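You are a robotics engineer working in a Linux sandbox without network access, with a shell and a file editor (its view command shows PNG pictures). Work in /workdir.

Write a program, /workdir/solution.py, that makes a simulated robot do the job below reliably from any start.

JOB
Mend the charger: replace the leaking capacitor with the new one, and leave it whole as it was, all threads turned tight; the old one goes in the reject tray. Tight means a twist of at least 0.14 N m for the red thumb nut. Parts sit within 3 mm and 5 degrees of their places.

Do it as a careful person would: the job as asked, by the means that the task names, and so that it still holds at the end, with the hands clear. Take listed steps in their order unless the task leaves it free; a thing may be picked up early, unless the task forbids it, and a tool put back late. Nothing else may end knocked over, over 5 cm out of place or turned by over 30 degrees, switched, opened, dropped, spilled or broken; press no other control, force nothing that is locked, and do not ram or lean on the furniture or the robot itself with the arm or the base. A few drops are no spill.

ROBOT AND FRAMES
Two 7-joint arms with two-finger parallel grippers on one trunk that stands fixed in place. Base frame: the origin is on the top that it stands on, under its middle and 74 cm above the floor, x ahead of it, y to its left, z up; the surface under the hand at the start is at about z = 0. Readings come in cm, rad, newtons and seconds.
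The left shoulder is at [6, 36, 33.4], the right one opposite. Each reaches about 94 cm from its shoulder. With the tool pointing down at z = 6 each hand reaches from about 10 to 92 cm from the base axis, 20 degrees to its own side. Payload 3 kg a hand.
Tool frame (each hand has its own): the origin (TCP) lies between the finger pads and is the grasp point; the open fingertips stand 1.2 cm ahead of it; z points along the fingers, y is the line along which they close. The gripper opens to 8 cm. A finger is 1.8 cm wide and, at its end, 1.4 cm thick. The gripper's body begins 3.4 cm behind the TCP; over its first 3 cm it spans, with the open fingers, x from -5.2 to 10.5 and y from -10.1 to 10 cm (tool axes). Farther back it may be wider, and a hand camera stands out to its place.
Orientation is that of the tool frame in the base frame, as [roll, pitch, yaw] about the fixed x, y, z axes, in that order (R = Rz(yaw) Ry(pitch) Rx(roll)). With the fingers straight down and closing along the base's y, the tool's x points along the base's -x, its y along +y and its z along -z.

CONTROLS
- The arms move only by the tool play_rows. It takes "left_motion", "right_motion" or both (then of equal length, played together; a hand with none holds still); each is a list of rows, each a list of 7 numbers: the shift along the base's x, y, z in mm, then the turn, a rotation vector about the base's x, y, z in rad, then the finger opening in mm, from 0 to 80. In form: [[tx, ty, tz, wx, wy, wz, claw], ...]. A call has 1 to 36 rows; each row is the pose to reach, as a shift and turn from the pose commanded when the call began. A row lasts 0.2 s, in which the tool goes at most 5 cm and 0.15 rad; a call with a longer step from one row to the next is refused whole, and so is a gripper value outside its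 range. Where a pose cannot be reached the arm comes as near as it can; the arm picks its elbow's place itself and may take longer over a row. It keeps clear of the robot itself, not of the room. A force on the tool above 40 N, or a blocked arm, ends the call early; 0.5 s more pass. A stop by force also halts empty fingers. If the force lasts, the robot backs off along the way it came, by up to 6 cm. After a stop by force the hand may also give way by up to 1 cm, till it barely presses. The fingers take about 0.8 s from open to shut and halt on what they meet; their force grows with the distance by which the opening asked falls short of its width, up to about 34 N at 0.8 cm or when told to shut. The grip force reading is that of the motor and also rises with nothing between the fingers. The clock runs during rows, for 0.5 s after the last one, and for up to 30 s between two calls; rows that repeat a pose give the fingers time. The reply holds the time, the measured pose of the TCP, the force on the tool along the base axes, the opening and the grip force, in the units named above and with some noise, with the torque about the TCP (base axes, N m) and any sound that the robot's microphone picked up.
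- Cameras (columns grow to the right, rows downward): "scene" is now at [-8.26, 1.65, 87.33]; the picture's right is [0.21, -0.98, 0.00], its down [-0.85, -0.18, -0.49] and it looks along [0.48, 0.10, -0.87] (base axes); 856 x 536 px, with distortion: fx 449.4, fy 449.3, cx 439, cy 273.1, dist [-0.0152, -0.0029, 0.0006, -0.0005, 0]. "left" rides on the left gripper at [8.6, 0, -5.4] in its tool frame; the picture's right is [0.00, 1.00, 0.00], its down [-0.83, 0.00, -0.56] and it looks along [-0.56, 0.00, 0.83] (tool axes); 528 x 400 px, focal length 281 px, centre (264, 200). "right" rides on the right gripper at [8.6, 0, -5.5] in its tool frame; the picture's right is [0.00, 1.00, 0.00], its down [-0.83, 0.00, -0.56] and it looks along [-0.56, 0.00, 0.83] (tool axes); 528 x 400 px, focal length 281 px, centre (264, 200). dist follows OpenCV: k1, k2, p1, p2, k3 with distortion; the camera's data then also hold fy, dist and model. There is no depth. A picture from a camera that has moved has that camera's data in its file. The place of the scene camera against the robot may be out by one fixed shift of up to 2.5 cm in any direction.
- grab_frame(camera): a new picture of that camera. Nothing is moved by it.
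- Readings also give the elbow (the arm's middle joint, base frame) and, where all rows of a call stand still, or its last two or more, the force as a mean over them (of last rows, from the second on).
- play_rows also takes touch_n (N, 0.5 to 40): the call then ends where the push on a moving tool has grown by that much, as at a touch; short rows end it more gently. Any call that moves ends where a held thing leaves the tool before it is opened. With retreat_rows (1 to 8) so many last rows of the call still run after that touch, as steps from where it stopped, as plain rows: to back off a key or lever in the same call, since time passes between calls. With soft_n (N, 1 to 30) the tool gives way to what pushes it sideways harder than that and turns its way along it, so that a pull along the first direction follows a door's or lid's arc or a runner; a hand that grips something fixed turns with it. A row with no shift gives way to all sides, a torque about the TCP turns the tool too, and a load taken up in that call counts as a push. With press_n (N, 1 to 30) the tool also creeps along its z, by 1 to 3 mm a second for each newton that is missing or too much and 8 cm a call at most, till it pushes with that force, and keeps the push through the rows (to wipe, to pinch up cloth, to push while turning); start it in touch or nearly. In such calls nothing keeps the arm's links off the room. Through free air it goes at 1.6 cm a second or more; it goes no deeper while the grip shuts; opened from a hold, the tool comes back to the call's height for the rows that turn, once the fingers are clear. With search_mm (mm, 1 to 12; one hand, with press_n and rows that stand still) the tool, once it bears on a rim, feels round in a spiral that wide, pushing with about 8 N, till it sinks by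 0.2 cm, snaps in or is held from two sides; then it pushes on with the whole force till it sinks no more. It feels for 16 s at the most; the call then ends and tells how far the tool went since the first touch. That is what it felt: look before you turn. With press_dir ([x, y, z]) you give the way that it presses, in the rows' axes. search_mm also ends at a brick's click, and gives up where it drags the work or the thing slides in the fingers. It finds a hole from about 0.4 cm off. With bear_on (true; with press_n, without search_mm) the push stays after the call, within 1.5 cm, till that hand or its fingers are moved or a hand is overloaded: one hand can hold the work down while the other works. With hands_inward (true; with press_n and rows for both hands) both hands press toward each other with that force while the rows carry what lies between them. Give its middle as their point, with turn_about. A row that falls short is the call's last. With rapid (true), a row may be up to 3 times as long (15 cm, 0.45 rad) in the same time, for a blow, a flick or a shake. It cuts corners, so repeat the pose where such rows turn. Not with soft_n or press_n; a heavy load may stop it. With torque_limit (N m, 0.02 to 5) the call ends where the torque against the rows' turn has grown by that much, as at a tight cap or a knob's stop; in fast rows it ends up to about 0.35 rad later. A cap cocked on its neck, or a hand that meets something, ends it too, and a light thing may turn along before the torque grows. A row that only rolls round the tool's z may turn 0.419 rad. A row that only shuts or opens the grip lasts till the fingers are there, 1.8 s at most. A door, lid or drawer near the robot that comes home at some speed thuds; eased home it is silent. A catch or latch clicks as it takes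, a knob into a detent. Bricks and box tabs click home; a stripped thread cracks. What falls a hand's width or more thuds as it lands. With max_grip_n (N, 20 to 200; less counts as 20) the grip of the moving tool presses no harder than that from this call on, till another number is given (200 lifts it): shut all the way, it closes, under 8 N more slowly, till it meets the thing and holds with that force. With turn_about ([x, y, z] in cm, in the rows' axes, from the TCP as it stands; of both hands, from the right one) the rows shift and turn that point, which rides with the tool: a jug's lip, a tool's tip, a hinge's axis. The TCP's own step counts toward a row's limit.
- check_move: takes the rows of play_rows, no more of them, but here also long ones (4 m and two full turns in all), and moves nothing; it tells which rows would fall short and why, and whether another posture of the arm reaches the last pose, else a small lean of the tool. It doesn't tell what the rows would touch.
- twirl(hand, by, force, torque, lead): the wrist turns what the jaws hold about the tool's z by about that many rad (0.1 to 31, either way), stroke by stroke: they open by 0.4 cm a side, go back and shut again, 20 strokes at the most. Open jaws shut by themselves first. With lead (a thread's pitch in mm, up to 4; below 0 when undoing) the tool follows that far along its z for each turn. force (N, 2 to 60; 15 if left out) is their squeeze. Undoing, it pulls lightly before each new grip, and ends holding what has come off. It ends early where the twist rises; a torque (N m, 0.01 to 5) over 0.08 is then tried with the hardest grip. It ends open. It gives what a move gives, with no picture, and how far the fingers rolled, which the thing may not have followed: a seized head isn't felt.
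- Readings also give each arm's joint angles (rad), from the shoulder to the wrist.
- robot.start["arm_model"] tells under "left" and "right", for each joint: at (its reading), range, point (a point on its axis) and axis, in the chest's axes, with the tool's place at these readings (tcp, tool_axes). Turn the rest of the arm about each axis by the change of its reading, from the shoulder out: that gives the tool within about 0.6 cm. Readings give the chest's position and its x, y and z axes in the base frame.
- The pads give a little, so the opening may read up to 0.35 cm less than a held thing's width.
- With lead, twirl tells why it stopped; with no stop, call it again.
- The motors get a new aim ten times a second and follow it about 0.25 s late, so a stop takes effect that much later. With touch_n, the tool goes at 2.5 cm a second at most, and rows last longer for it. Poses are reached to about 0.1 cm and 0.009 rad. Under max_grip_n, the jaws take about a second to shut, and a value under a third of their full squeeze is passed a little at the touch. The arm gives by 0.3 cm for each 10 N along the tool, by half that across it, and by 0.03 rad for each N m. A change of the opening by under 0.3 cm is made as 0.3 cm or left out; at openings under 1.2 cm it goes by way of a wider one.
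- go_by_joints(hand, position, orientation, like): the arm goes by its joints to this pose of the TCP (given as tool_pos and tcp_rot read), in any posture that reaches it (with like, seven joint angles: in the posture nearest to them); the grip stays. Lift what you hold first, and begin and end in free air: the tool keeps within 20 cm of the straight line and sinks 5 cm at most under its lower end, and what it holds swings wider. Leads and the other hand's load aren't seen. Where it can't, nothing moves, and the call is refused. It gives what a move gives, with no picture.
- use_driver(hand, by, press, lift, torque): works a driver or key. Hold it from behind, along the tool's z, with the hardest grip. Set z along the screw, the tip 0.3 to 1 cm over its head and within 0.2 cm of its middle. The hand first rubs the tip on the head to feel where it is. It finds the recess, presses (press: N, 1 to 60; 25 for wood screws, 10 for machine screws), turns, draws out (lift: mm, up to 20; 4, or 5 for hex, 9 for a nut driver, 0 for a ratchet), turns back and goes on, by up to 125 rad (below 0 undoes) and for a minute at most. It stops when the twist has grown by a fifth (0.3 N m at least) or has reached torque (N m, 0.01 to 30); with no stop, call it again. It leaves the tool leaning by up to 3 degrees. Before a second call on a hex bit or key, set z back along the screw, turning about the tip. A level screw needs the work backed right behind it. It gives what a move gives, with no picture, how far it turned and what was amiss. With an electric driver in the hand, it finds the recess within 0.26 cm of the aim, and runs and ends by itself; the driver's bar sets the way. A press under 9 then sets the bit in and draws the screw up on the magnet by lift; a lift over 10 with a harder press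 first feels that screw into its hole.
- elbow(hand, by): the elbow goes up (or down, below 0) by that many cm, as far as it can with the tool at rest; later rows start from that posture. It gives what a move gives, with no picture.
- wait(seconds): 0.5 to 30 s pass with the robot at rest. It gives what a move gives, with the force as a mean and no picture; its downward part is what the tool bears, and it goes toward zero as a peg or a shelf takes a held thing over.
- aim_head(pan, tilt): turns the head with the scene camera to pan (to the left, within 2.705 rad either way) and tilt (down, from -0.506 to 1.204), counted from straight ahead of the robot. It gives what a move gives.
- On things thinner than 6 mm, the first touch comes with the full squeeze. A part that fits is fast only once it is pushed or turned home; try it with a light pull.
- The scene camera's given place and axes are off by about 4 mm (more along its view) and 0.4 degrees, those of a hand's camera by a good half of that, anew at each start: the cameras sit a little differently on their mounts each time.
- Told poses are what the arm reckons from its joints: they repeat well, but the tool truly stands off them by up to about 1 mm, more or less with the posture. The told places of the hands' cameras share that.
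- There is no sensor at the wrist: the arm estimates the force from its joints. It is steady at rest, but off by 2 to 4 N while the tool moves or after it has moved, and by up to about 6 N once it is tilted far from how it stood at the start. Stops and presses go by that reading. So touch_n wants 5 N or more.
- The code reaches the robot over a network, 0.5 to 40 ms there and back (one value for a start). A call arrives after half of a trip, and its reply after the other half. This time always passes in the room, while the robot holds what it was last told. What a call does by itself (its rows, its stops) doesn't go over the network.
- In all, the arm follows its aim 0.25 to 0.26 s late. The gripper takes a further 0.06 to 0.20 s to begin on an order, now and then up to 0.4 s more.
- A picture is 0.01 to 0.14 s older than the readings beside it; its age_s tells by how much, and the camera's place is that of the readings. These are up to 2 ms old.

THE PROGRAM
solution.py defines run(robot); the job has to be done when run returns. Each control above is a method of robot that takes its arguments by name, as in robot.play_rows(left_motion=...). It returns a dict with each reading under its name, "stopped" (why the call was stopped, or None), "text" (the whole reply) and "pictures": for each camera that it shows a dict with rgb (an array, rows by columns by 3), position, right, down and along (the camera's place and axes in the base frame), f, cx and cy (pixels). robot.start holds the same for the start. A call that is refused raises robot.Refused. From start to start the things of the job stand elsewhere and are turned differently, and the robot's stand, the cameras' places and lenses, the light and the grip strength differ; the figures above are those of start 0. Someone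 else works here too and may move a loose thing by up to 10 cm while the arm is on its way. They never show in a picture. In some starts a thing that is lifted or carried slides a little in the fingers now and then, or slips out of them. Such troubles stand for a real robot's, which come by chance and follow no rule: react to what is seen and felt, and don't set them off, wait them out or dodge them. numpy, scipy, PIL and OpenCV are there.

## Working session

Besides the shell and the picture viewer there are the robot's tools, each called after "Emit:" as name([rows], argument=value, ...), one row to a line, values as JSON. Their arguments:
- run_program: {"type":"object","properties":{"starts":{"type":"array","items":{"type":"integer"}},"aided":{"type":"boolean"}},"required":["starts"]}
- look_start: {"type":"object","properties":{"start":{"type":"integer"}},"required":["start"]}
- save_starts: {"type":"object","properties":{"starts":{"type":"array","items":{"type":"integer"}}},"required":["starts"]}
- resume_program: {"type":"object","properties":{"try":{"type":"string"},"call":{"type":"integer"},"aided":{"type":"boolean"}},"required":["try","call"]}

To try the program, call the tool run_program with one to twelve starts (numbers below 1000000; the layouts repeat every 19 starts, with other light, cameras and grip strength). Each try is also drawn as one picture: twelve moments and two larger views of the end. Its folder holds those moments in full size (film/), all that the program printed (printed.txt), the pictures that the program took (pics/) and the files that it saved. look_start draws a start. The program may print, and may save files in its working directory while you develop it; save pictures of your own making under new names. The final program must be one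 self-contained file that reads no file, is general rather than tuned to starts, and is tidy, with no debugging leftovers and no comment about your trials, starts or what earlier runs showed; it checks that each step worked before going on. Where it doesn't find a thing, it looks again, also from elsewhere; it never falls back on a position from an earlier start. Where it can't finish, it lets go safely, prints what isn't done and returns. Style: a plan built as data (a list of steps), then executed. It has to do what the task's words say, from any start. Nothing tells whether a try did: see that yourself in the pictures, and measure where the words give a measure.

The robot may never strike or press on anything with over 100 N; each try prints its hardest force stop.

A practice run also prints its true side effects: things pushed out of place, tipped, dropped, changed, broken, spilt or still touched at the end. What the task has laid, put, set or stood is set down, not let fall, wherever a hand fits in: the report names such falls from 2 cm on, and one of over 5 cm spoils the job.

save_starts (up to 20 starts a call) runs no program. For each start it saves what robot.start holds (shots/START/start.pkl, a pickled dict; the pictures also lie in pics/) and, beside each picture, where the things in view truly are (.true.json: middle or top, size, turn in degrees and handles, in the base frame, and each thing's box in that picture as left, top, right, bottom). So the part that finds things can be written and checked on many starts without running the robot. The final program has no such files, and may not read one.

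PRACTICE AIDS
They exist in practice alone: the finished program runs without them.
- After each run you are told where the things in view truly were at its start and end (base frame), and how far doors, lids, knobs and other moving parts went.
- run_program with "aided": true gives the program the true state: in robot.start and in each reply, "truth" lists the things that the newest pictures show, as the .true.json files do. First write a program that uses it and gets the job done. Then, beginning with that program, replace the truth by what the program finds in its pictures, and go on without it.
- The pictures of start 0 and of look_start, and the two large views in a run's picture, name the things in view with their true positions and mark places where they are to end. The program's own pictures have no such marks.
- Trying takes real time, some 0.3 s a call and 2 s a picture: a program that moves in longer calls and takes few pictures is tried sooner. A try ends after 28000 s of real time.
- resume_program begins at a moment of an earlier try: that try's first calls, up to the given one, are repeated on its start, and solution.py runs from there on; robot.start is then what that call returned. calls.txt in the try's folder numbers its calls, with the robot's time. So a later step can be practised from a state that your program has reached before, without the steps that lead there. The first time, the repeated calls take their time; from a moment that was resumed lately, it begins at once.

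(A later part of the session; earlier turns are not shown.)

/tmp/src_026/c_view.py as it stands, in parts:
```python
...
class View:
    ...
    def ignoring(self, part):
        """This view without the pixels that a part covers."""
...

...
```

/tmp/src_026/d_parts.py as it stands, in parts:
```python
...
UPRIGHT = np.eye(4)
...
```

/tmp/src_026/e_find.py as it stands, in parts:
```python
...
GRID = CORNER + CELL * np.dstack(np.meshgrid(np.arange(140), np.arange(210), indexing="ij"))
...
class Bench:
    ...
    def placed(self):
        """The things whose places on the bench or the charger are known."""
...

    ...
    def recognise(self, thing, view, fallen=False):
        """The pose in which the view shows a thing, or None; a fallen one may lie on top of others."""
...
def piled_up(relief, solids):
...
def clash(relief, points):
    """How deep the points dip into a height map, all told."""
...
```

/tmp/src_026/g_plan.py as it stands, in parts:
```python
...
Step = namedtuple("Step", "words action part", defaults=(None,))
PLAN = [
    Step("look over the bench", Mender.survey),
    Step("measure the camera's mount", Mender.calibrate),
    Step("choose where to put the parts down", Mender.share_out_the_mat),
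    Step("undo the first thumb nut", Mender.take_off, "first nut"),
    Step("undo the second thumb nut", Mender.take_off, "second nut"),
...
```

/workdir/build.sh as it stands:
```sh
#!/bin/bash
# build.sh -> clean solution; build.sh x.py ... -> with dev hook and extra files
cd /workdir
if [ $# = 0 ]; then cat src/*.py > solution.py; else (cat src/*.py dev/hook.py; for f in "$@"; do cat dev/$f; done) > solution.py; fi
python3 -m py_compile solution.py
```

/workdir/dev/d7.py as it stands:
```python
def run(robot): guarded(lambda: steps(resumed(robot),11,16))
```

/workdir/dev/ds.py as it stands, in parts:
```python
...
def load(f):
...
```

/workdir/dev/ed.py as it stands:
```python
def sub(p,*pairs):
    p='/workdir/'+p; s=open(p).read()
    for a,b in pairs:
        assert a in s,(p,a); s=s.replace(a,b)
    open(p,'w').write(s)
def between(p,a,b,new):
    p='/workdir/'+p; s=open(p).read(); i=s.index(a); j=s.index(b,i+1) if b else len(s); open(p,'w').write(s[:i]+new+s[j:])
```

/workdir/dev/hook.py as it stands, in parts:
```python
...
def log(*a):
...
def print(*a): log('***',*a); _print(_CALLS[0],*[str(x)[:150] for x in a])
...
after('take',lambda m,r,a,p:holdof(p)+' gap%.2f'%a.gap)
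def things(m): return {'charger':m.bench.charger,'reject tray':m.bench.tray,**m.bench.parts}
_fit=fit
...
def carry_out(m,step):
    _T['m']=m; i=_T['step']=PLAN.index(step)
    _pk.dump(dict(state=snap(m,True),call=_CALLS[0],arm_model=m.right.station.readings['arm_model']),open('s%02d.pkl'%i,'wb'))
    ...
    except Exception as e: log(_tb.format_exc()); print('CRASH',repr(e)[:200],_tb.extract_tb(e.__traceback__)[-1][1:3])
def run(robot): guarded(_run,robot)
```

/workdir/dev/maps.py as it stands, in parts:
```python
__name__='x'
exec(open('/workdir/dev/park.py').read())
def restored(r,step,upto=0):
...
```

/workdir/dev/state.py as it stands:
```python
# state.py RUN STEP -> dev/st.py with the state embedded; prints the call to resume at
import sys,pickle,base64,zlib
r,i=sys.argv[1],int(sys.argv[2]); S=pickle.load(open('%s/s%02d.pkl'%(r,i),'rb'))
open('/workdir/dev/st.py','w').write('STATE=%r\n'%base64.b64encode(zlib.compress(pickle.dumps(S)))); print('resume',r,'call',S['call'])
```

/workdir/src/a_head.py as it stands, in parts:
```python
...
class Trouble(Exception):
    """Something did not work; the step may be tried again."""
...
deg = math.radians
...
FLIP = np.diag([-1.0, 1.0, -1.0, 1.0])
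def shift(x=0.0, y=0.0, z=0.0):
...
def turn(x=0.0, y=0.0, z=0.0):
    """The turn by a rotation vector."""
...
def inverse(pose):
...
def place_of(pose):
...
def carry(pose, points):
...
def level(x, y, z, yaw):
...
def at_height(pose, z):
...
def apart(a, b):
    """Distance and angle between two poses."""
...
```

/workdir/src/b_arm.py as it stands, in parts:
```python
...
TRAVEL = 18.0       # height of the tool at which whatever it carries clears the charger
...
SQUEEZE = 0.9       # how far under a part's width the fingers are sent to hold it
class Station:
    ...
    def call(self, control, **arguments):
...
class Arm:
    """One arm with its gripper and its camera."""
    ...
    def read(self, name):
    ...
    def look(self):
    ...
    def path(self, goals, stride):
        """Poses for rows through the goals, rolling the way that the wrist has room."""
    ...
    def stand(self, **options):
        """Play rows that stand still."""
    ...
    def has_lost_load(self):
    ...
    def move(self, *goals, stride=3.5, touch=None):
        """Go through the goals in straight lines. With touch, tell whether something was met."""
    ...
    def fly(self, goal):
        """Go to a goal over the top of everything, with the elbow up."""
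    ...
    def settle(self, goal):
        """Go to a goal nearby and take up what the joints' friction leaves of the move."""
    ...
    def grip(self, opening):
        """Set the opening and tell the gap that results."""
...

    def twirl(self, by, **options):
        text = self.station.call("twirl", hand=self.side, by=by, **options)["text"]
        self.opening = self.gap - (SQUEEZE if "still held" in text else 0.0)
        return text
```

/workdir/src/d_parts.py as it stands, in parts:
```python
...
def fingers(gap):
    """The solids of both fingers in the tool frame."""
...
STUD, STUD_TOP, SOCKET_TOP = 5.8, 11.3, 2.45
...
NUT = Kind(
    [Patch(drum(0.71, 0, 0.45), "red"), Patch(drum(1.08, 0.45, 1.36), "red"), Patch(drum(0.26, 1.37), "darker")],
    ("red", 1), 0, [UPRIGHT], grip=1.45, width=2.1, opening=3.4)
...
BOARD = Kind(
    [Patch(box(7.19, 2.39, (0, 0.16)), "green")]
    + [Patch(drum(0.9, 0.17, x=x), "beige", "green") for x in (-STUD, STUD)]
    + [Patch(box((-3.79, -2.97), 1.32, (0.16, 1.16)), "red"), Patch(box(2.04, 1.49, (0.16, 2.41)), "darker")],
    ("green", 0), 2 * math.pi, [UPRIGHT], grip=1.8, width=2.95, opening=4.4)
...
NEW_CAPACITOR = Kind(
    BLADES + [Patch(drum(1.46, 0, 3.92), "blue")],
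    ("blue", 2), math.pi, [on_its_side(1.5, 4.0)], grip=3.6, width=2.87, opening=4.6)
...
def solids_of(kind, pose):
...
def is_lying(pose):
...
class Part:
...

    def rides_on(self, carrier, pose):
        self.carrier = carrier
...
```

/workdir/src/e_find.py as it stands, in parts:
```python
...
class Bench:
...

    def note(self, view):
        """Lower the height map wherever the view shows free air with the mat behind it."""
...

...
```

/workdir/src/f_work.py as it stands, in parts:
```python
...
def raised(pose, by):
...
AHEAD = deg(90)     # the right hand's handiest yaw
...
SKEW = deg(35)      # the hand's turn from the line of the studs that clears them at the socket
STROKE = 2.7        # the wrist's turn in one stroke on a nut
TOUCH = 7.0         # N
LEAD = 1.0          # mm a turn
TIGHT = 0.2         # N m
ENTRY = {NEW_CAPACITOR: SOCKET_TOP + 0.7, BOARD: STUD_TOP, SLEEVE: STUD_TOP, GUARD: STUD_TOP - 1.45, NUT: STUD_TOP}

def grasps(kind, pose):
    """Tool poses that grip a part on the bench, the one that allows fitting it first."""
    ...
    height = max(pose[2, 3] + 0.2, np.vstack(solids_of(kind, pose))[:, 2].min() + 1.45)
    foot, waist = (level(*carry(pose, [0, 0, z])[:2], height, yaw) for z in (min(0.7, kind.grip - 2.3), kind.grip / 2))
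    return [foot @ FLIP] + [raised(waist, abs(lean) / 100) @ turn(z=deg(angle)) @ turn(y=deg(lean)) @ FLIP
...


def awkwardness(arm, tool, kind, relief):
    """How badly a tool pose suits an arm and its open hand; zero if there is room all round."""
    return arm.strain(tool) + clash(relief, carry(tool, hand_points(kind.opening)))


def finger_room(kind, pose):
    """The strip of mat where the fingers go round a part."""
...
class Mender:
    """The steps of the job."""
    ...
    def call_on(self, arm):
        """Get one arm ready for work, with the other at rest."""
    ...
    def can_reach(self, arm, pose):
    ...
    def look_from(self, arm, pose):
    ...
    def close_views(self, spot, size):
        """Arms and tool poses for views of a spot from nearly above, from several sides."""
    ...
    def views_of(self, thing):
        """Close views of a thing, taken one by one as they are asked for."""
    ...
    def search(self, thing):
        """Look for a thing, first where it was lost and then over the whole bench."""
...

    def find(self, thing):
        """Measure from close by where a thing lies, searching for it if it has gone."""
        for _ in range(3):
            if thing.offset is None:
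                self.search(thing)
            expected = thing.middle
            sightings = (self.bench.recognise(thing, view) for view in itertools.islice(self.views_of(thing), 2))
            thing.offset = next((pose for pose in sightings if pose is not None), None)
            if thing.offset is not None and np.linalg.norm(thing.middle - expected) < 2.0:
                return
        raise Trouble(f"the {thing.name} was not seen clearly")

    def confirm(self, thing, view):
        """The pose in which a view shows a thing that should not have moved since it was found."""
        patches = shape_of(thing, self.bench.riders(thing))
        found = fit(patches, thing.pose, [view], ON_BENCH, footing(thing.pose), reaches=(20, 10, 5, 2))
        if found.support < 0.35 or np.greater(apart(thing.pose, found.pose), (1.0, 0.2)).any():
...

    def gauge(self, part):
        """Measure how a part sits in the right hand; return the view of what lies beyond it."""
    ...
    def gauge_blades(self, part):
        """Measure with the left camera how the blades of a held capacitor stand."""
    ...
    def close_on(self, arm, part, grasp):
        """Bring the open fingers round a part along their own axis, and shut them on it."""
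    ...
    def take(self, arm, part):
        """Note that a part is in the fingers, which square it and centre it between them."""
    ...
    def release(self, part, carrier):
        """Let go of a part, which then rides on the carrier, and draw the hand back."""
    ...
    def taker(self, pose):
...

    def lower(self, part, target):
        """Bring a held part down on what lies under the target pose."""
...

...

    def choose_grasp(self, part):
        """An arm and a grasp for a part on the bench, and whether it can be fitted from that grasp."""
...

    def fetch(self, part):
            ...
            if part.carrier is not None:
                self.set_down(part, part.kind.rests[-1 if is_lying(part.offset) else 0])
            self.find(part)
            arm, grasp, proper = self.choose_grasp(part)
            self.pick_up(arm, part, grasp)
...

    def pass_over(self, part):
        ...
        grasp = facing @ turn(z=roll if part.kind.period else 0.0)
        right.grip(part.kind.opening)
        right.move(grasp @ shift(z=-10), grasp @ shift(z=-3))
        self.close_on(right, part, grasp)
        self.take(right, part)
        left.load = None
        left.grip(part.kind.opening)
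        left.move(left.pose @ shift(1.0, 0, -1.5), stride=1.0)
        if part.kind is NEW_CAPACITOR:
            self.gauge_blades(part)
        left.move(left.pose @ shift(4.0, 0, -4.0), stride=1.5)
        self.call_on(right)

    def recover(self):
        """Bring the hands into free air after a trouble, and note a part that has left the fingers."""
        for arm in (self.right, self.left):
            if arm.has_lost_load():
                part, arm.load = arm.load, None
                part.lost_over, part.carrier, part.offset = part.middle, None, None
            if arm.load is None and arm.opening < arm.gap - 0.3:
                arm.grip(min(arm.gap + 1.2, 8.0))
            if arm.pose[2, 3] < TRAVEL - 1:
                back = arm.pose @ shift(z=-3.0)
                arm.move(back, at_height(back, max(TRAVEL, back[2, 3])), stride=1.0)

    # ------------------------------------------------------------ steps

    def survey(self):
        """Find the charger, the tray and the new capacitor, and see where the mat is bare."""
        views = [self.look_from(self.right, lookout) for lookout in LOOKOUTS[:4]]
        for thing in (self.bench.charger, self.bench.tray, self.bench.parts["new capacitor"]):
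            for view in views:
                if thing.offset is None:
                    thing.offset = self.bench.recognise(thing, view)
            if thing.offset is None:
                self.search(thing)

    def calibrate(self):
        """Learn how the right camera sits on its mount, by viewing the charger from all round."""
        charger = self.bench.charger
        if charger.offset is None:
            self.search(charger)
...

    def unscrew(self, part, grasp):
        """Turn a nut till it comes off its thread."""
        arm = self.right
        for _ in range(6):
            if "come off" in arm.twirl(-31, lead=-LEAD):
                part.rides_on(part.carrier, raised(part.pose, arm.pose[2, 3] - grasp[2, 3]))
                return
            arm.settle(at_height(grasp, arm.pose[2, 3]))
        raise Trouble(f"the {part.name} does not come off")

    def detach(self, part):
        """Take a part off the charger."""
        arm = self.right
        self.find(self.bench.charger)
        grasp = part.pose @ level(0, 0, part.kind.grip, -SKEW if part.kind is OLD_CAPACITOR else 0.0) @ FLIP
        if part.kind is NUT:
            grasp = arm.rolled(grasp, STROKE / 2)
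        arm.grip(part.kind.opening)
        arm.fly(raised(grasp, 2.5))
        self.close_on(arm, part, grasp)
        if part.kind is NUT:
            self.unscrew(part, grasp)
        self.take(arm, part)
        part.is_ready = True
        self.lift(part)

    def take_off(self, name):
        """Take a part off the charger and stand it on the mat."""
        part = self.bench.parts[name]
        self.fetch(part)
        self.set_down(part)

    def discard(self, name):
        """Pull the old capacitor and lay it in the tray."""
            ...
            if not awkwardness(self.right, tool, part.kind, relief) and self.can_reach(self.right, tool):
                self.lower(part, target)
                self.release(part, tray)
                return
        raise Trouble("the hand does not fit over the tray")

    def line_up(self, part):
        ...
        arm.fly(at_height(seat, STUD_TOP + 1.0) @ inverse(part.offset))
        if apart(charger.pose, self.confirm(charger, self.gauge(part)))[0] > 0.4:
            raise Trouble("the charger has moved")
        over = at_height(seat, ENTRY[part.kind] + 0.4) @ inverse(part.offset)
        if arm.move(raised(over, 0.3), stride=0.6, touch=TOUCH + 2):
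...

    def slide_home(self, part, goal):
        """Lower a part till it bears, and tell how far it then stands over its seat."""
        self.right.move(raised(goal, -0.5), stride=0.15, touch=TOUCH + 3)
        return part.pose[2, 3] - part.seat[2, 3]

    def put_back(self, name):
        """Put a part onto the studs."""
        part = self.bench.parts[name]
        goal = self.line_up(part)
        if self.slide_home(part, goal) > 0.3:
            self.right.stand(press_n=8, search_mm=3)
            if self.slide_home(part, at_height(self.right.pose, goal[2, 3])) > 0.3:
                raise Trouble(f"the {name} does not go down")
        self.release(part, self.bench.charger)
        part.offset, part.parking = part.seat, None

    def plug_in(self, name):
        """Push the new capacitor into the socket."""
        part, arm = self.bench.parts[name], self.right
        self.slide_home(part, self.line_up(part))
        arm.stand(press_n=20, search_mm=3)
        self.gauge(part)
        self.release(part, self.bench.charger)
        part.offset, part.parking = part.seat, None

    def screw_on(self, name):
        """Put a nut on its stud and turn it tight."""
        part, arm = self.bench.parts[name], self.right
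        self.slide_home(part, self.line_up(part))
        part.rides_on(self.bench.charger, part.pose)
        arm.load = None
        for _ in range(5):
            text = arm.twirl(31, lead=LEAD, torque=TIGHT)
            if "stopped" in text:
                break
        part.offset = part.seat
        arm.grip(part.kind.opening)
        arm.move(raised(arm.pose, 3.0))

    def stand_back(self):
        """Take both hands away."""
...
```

```bash
cd /workdir && cat > /tmp/e.py <<'EOF'
import sys; sys.path.insert(0,'/workdir/dev')
from ed import *
F='src/f_work.py'
between('src/b_arm.py','    def twirl(self, by',None,'''    def twirl(self, by, **options):
        reply = self.station.call("twirl", hand=self.side, by=by, **options)
        self.opening = self.gap - (SQUEEZE if "still held" in reply["text"] else 0.0)
        return reply

    def wring(self):
        """Turn on with the hardest grip till the fingers slip, and tell the twist that this took."""
        opening, idle, twists, gaps = self.opening, [], [], []
        for way in (-1, -1, -1, -1, 1, 1, 1, 1):
            self.move(self.pose @ turn(z=0.08 * way))
            idle.append(self.read("torque")[2])
        gaps.append(self.grip(0.0))
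        while len(twists) < 3 or (len(twists) < 18 and gaps[-1] < min(gaps) + 0.06):
            self.move(self.pose @ turn(z=0.08))
            twists.append(self.read("torque")[2] - np.mean(idle))
            gaps.append(self.gap)
        self.grip(opening)
        return np.convolve(twists, np.ones(3) / 3, "valid").max()
''')
sub(F,('STROKE = 2.7        # the wrist\'s turn in one stroke on a nut\n',''),
 ('TIGHT = 0.2         # N m\n','SNUG = 0.2          # N m at which the running down of a nut ends\nTIGHT = 0.16        # N m that a tight nut has to bear\n'))
between(F,'    foot, waist = (level','\n\ndef awkwardness','''    foot, waist, top = (level(*carry(pose, [0, 0, z])[:2], height, yaw)
                        for z in (min(0.7, kind.grip - 2.3), kind.grip / 2, kind.grip - 0.4))
    return [foot @ FLIP] + [raised(spot, abs(lean) / 100) @ turn(z=deg(angle)) @ turn(y=deg(lean)) @ FLIP
                            for lean in (0, 25, -25) for spot in (waist, top, foot)
                            for angle in (0, 180, 15, -15, 165, -165, 30, -30, 150, -150)]
''')
between(F,'    def find(self, thing):','    def confirm','''    def find(self, thing):
        """Measure from close by where a thing lies, searching for it if it has gone."""
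        for _ in range(3):
            if thing.offset is None:
                self.search(thing)
            expected, sighting = thing.middle, None
            for view in itertools.islice(self.views_of(thing), 2):
                sighting = self.bench.recognise(thing, view)
                if sighting is not None:
                    break
            thing.offset = sighting
            if sighting is not None and np.linalg.norm(thing.middle - expected) < 2.0:
                return view
        raise Trouble(f"the {thing.name} was not seen clearly")

''')
between(F,'    def lower(self, part, target):','    def choose_grasp','''    def lower(self, part, target, onto=None):
        """Bring a held part down on what lies under the target pose."""
        arm = part.carrier
        goal = target @ inverse(part.offset)
        arm.fly(raised(goal, 4.0))
        if onto:
            self.confirm(onto, arm.look().ignoring(part))
        if arm.move(raised(goal, 0.7), stride=0.6, touch=TOUCH + 2):
            raise Trouble(f"something lies where the {part.name} was to go")
        if not arm.move(raised(goal, -0.8), stride=0.15, touch=TOUCH):
            raise Trouble(f"the {part.name} met nothing to stand on")

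    def free_places(self, part, rest, margin=0, tolerance=0):
        """Poses on the bare mat from which a part can be fetched, the handiest first."""
        kind, charger, relief = part.kind, self.bench.charger, self.bench.relief(without=part)
        for other in self.bench.parts.values():
            for pose in (other.parking, other.offset if other.carrier is None else None):
                if other is not part and pose is not None:
                    handled_meanwhile = other.seat[2, 3] <= part.seat[2, 3]
                    strips = [finger_room(other.kind, pose)] if handled_meanwhile else []
                    relief = piled_up(relief, solids_of(other.kind, pose) + strips)
        relief = cv2.dilate(relief, np.ones((2 * margin + 1,) * 2, np.uint8))
        x, y = np.abs(np.vstack(solids_of(kind, rest))[:, :2]).max(axis=0) + 0.7
        area = np.array([(a, b, 0) for a in np.linspace(-x, x, int(3 * x)) for b in np.linspace(-y, y, int(3 * y))])
        near = carry(charger.pose, [12, 6, 0] if x > 5 else [-24, 0, 0]) if part.parking is None else part.parking[:3, 3]
        free = (relief == 0) & (GRID[..., 0] > 11) & (GRID[..., 0] < charger.pose[0, 3] + 11)
        spots = itertools.product(GRID[::2, ::2][free[::2, ::2]], np.radians((0, 30, -30, 60, -60, 90, -90)))
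        for spot, angle in sorted(spots, key=lambda pair: math.dist(pair[0], near[:2]) + 6 * abs(pair[1])):
            place = level(*spot, 0, angle if is_lying(rest) else AHEAD + angle)
            spare = tolerance - clash(relief, carry(place, area))
            if spare >= 0 and awkwardness(self.taker(rest), grasps(kind, place @ rest)[0], kind, relief) <= spare:
                yield place @ rest

    def set_down(self, part):
        """Put a held part on a free place of the mat, or the board for want of one on the guard."""
        arm, relief, guard = part.carrier, self.bench.relief(), self.bench.parts["guard"]
        lowest = min(patch.corners[:, 2].min() for patch in part.kind.patches)
        rest = part.kind.rests[-1] if is_lying(part.offset) else shift(z=-lowest)
        places = [self.free_places(part, rest, tolerance=tolerance) for tolerance in (0, 3, 15)]
        if part.kind is BOARD and guard.carrier is None and guard.offset is not None:
            places.insert(1, [raised(guard.pose, 1.6)])
        for place in itertools.chain(*places):
            tool = place @ inverse(part.offset)
            if not (is_lying(rest) and awkwardness(arm, tool, part.kind, relief)) and self.can_reach(arm, tool):
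                arm.fly(at_height(tool, TRAVEL))
                if not is_lying(rest):
                    self.gauge(part)
                self.lower(part, place, guard if place[2, 3] > rest[2, 3] + 1 else None)
                self.release(part, None)
                part.offset = shift(*(place_of(part.pose) - place_of(place))[:2]) @ place
                return
        raise Trouble(f"there is no room for the {part.name}")

''')
sub(F,('''                self.set_down(part, part.kind.rests[-1 if is_lying(part.offset) else 0])
            self.find(part)
''','''                self.set_down(part)
            self.bench.update_round(part, self.find(part))
'''))
sub('src/e_find.py',('    def note(self, view):','''    def update_round(self, part, view):
        """Follow the loose parts beside a part, which may have been pushed along with it."""
        for other in self.placed():
            if other.seat is not None and other.carrier is None and 0 < math.dist(other.middle, part.middle) < 8:
                pose = self.recognise(other, view)
                other.offset = other.offset if pose is None else pose

    def note(self, view):'''))
between(F,'        right.grip(part.kind.opening)\n        right.move(grasp @ shift(z=-10)','    # ------------------------------------------------------------ steps','''        right.grip(part.kind.opening)
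        right.move(grasp @ shift(z=-10), grasp @ shift(z=-3))
        self.close_on(right, part, grasp)
        self.take(right, part)
        left.load = None
        left.grip(part.kind.opening)
        left.move(left.pose @ shift(1.0, 0, -1.5), stride=1.0)
        if part.kind is NEW_CAPACITOR:
            self.gauge_blades(part)
        self.part_hands()
        self.call_on(right)

    def part_hands(self):
        """Draw the empty hand away if the two have met."""
        if apart(self.left.pose, self.right.pose)[0] < 8:
            arm, way = (self.left, shift(4.0, 0, -4.0)) if self.right.load else (self.right, shift(z=-10.0))
            arm.move(arm.pose @ way, stride=1.5)

    def recover(self):
        """Bring the hands into free air after a trouble, and note a part that has left the fingers."""
        for arm in (self.right, self.left):
            if arm.has_lost_load():
                arm.load.is_lost()
                arm.load = None
            if arm.load is None and arm.opening < arm.gap - 0.3:
                arm.grip(min(arm.gap + 1.2, 8.0))
            if arm.pose[2, 3] < TRAVEL - 1:
                back = arm.pose @ shift(z=-3.0)
                arm.move(back, at_height(back, max(TRAVEL, back[2, 3])), stride=1.0)
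        self.part_hands()

    def give_up(self):
        """Put down whatever is in the hands, and take them away."""
        self.recover()
        for arm in (self.right, self.left):
            if arm.load:
                self.set_down(arm.load)
        self.stand_back()

''')
sub('src/d_parts.py',('    def rides_on(self, carrier, pose):','''    def is_lost(self):
        self.lost_over, self.carrier, self.offset = self.middle, None, None

    def rides_on(self, carrier, pose):'''))
between(F,'    def unscrew(self, part, grasp):','    def take_off','''    def unscrew(self, part, grasp):
        """Turn a nut till it comes off its thread."""
        arm = self.right
        for _ in range(6):
            if "come off" in arm.twirl(-31, lead=-LEAD)["text"]:
                part.rides_on(part.carrier, raised(part.pose, arm.pose[2, 3] - grasp[2, 3]))
                return
            arm.settle(at_height(grasp, arm.pose[2, 3]))
        raise Trouble(f"the {part.name} does not come off")

    def detach(self, part):
        """Take a part off the charger."""
        arm, charger = self.right, self.bench.charger
        self.find(charger)
        grasp = part.pose @ level(0, 0, part.kind.grip, -SKEW if part.kind.rests[0] is not UPRIGHT else 0.0) @ FLIP
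        arm.grip(part.kind.opening)
        arm.fly(at_height(grasp, STUD_TOP + 3))
        self.check_charger(arm.look())
        self.close_on(arm, part, grasp)
        if part.kind is NUT:
            self.unscrew(part, grasp)
        self.take(arm, part)
        part.is_ready = True
        self.lift(part)
        arm.fly(at_height(grasp, TRAVEL))

    def check_charger(self, view):
        charger = self.bench.charger
        if apart(charger.pose, self.confirm(charger, view))[0] > 0.5:
            raise Trouble("the charger has moved")

''')
sub(F,('''                self.lower(part, target)
                self.release(part, tray)
                return''','''                self.lower(part, target, tray)
                self.release(part, tray)
                self.look_from(*next(self.close_views(tray.middle, 7.0)))
                return'''),
('''        if apart(charger.pose, self.confirm(charger, self.gauge(part)))[0] > 0.4:
            raise Trouble("the charger has moved")
''','''        self.check_charger(self.gauge(part))
'''))
between(F,'    def slide_home(self, part, goal):','    def stand_back','''    def slide_home(self, part, goal):
        """Lower a part till it bears, and tell how far it is then seen to stand over its seat."""
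        self.right.move(raised(goal, -0.5), stride=0.15, touch=TOUCH + 3)
        self.gauge(part)
        return part.pose[2, 3] - part.seat[2, 3]

    def thread_on(self, part, proud):
        """Slide a part down the studs till it stands no more than so much over its seat."""
        goal = self.line_up(part)
        if self.slide_home(part, goal) > proud:
            self.right.stand(press_n=8, search_mm=3)
            if self.slide_home(part, at_height(self.right.pose, goal[2, 3])) > proud:
                raise Trouble(f"the {part.name} does not go down")

    def leave_fitted(self, part):
        self.release(part, self.bench.charger)
        part.offset, part.parking = part.seat, None

    def put_back(self, name):
        """Put a part onto the studs."""
        part = self.bench.parts[name]
        self.thread_on(part, proud=0.3)
        self.leave_fitted(part)

    def plug_in(self, name):
        """Push the new capacitor into the socket."""
        part, arm = self.bench.parts[name], self.right
        self.slide_home(part, self.line_up(part))
        for force in (20, 28):
            if "snap" in arm.stand(press_n=force, search_mm=3)["text"]:
                break
        self.gauge(part)
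        if part.pose[2, 3] - part.seat[2, 3] > 0.25:
            raise Trouble(f"the {name} does not go into the socket")
        self.leave_fitted(part)

    def screw_on(self, name):
        """Put a nut on its stud, run it down and turn it tight."""
        part, arm, charger = self.bench.parts[name], self.right, self.bench.charger
        self.thread_on(part, proud=0.8)
        seated = charger.pose @ part.seat @ shift(z=part.kind.grip) @ FLIP
        height = part.pose[2, 3] + part.kind.grip - 0.1
        part.carrier, part.offset, part.parking, arm.load = charger, part.seat, None, None
        arm.grip(part.kind.opening)
        rolled = 0.0
        for _ in range(7):
            arm.settle(at_height(seated, max(height, seated[2, 3])))
            reply = arm.twirl(31, lead=LEAD, torque=SNUG)
            rolled, height = rolled + abs(reply["fingers rolled"]), arm.pose[2, 3]
            if "twist" in reply["text"] and rolled > 25:
                arm.settle(seated)
                if arm.wring() >= TIGHT:
                    arm.move(raised(arm.pose, 3.0))
                    return
        raise Trouble(f"the {name} does not get tight")

''')
between('src/g_plan.py','def run(robot):',None,'''def run(robot):
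    mender = Mender(robot)
    for number, step in enumerate(PLAN):
        if not carry_out(mender, step):
            print("Not done: " + "; ".join(left.words for left in PLAN[number:]) + ".")
            carry_out(mender, Step("let go", Mender.give_up))
            return
    print("The charger is mended.")
''')
sub('dev/hook.py',("i=_T['step']=PLAN.index(step)","i=_T['step']=PLAN.index(step) if step in PLAN else 99"),
 ("def things(m):","""_wring=Arm.wring
def _dw(self):
    L=[]; mv=self.move
    def m2(*a,**k): mv(*a,**k); L.append('%.2f/%.2f'%(self.read('torque')[2],self.gap))
    self.move=m2
    try: r=_wring(self)
    finally: del self.move
    log('   wring %.2f'%r,' '.join(L[8:]),'idle %.2f'%np.mean([float(x.split('/')[0]) for x in L[:8]])); return r
Arm.wring=_dw
def things(m):"""))
EOF
python3 /tmp/e.py; ./build.sh full.py; python3 - <<'EOF'
import pickle,glob
print(open('/workdir/runs/028_start2/calls.txt').read()[-300:])
EOF
grep -rn "fingers rolled" dev/*.py | head -3
```

```text
ws
367 784.6 s play_rows
368 786.4 s play_rows
369 789.1 s play_rows
370 789.1 s grab_frame
371 790.3 s play_rows
372 791.2 s play_rows
373 792.2 s play_rows
374 793.1 s play_rows
375 795.9 s play_rows
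376 856.7 s twirl
377 916.2 s twirl
378 950.2 s twirl
379 951.1 s play_rows
380 952.0 s play_rows
```

```bash
cd /workdir && python3 dev/state.py runs/028_start2 15; echo 'def run(robot): guarded(lambda: steps(resumed(robot),15))' > dev/d7.py; ./build.sh st.py d7.py
```

```text
resume runs/028_start2 call 351
```

Emit:
resume_program(try="runs/028_start2", call=351, aided=true)

```text
start 2: the program ran to its end; ended at 1209 s after 106 calls; force stops 0; side effects: none; picture: runs/032_start2/film.png
truly, at the start (base frame, cm): regulator board middle [32.8, 15.0, 7.9], turned -90.0 degrees; slotted guard middle [32.8, 15.0, 9.5], turned -90.0 degrees; new capacitor middle [25.0, -8.4, 1.5], turned 135.0 degrees; red thumb nut middle [32.8, 20.8, 10.9], turned -90.0 degrees; red thumb nut middle [32.8, 9.2, 10.9], turned -90.0 degrees; leaking capacitor middle [32.8, 15.0, 4.2], turned -90.0 degrees; reject tray top [41.8, -3.3, 0.4], turned 97.0 degrees; charger middle [36.0, 15.0, 5.6], turned -90.0 degrees; charger leaflet middle [59.4, 10.4, 13.3], turned -90.0 degrees; wiring chart middle [64.9, -48.0, 13.3], turned -90.0 degrees; reject tray middle [41.8, -3.3, 1.4], turned -83.0 degrees; red plug middle [36.3, -26.2, 0.7], turned -20.0 degrees
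truly, at the end (base frame, cm): regulator board middle [32.6, 15.0, 7.9], turned -90.0 degrees; slotted guard middle [32.6, 15.0, 9.4], turned -90.0 degrees; new capacitor middle [32.6, 15.0, 4.2], turned 90.0 degrees; red thumb nut middle [32.6, 20.7, 10.9], turned 103.0 degrees; red thumb nut middle [32.6, 9.1, 10.9], turned 109.0 degrees; leaking capacitor middle [42.6, -3.7, 1.9], turned -72.0 degrees; reject tray top [41.8, -3.3, 0.4], turned 97.0 degrees; wiring chart middle [64.9, -48.0, 13.3], turned -90.0 degrees; red plug middle [36.3, -26.2, 0.7], turned -20.0 degrees; white plug middle [25.0, -25.4, 0.7], turned -20.0 degrees; black plug middle [28.7, -24.2, 0.7], turned -20.0 degrees; yellow plug middle [32.6, -23.4, 0.7], turned -20.0 degrees
```

```bash
cd /workdir; cat runs/032_start2/log.txt | cut -c1-330
```

```text
[351 0] STEP 15 turn the second thumb nut tight j [ 0.3  0.5  0.8 -0.1]
[353 771]    elbow z13.33 F [-2.0, -1.1, 1.0] gap 6.95 right hand out of reach, approached as far as the arm can: row 1 
[355 773]    find charger [35.95 15.08  5.6 ] yaw89.7 tilt0.0 err[ 0.05  0.18 -0.  ] true -90.0/0
[358 774]    find second nut [31.1  -1.09  0.69] yaw119.9 tilt0.0 err[ 0.1   0.11 -0.01] true -172.0/0
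[359 774]    choose_grasp right True [31.1  -1.09  1.45] yaw120 cost0.0
[362 778]    confirm second nut d[-0.   -0.02  0.  ] dyaw0.9 s0.93
[365 783]    take hold[0.02 0.   1.44] rot[-0.2  0.1  0. ] gap1.98
[368 787]    gauge hold[-0.22 -0.12  1.53] rot[-0.2 -0.5 -0. ] s0.86 [32.91 21.16 12.81] yaw89.8 tilt0.5 err[ 0.11  0.16 -0.09] true 157.0/0
[368 787]    confirm charger d[ 0.05 -0.04  0.  ] dyaw-0.0 s0.85
[373 794]    play_rows z12.20 F [-1.2, -2.7, 1.4] gap 1.98 stopped in row 9 (right hand): TOUCH 
[374 794]    gauge hold[-0.23 -0.11  1.55] rot[-0.2 -1.3 -0. ] s0.84 [32.79 20.91 11.33] yaw89.5 tilt0.9 err[ 0.09  0.21 -0.07] true 157.0/0
[374 794]    slide_home second nut left 0.42 F[-1.2 -2.7  1.4]
[377 857]    twirl z11.70 F [-0.1, -2.3, 0.7] gap 3.2 fingers rolled: 18.326 | strokes: 7 T[0.41, 0.04, 0.11]
[379 924]    twirl z11.53 F [-1.2, -0.6, 1.5] gap 3.42 fingers rolled: 18.326 | strokes: 7 T[0.14, -0.05, 0.28]
[382 946]    twirl z11.67 F [-2.2, -0.8, 1.5] gap 3.38 fingers rolled: 2.112 | strokes: 3 | stopped: the twist at the wrist rose to the torque asked for T[0.15, -0.12, 0.2]
[407 972]    wring 0.42 0.31/2.09 0.34/2.09 0.47/2.09 0.33/2.09 0.26/2.09 0.19/2.05 0.07/2.02 0.15/1.98 0.35/1.98 0.42/1.98 0.40/1.98 0.58/1.98 0.57/2.02 0.45/2.05 idle 0.11
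[408 973] STEP 16 turn the first thumb nut tight j [1.  0.5 0.1 0.7]
[411 976]    find charger [35.95 15.11  5.6 ] yaw90.0 tilt0.0 err[ 0.05  0.11 -0.  ] true -90.0/0
[414 978]    find first nut [ 35.14 -13.07   0.69] yaw120.2 tilt0.0 err[ 0.14  0.13 -0.01] true -172.0/0
[415 978]    choose_grasp right True [ 35.14 -13.07   1.45] yaw120 cost0.0
[418 982]    confirm first nut d[-0.04 -0.08  0.  ] dyaw0.6 s0.97
[422 988]    take hold[0.02 0.   1.43] rot[ 0.1 -0.1  0. ] gap1.98
[425 993]    gauge hold[-0.11 -0.08  1.4 ] rot[ 0.1 -1.4  0. ] s0.79 [32.82  9.46 12.98] yaw89.8 tilt1.5 err[ 0.12  0.06 -0.02] true 158.0/0
[425 993]    confirm charger d[-0.03 -0.01  0.  ] dyaw0.1 s0.75
[428 997]    play_rows z12.16 F [-1.1, -0.4, 1.4] gap 1.98 stopped in row 8 (right hand): TOUCH 
[429 997]    gauge hold[-0.2  -0.11  1.45] rot[ 0.1 -3.   0. ] s0.65 [32.77  9.31 11.39] yaw90.3 tilt1.6 err[ 0.07  0.21 -0.01] true 158.0/0
[429 997]    slide_home first nut left 0.48 F[-1.1 -0.4  1.4]
[432 1064]    twirl z11.79 F [-1.6, -0.7, 1.0] gap 3.2 fingers rolled: 18.675 | strokes: 7 T[0.29, -0.07, 0.19]
[436 1136]    twirl z11.61 F [-1.1, -2.0, 1.6] gap 3.31 fingers rolled: 18.675 | strokes: 7 T[0.37, -0.01, 0.31]
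[438 1183]    twirl z11.75 F [0.0, -0.1, 1.0] gap 3.31 fingers rolled: 5.411 | strokes: 6 | stopped: the twist at the wrist rose to the torque asked for T[0.17, 0.15, 0.26]
[453 1200]    wring 0.33 0.56/2.02 0.44/2.05 0.44/2.05 0.35/2.09 idle 0.15
[454 1201] STEP 17 take the hands away j [ 1.4  0.3 -0.4 -0.3]
```

```bash
cd /workdir && cat > /tmp/e.py <<'EOF'
import sys; sys.path.insert(0,'/workdir/dev')
from ed import *
between('src/b_arm.py','    def wring(self):',None,'''    def wring(self):
        """Turn on with the hardest grip, so far that the fingers slip; tell the twist that this took."""
        def twists(*steps):
            for step in steps:
                self.move(self.pose @ turn(z=step))
                yield self.read("torque")[2]

        opening, idle = self.opening, np.mean([*twists(*[-0.12] * 6, 0.04, 0.04)])
        self.grip(0.0)
        loaded = np.convolve([*twists(*[0.08] * 16)], np.ones(3) / 3, "valid").max()
        self.grip(opening)
        return loaded - idle
''')
sub('src/f_work.py',('TIGHT = 0.16        # N m that a tight nut has to bear','TIGHT = 0.2         # N m that a nut has to bear: 0.14, and a margin for the wrist\'s coarse reading'))
EOF
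python3 /tmp/e.py; ./build.sh full.py
```

```text
(no output)
```

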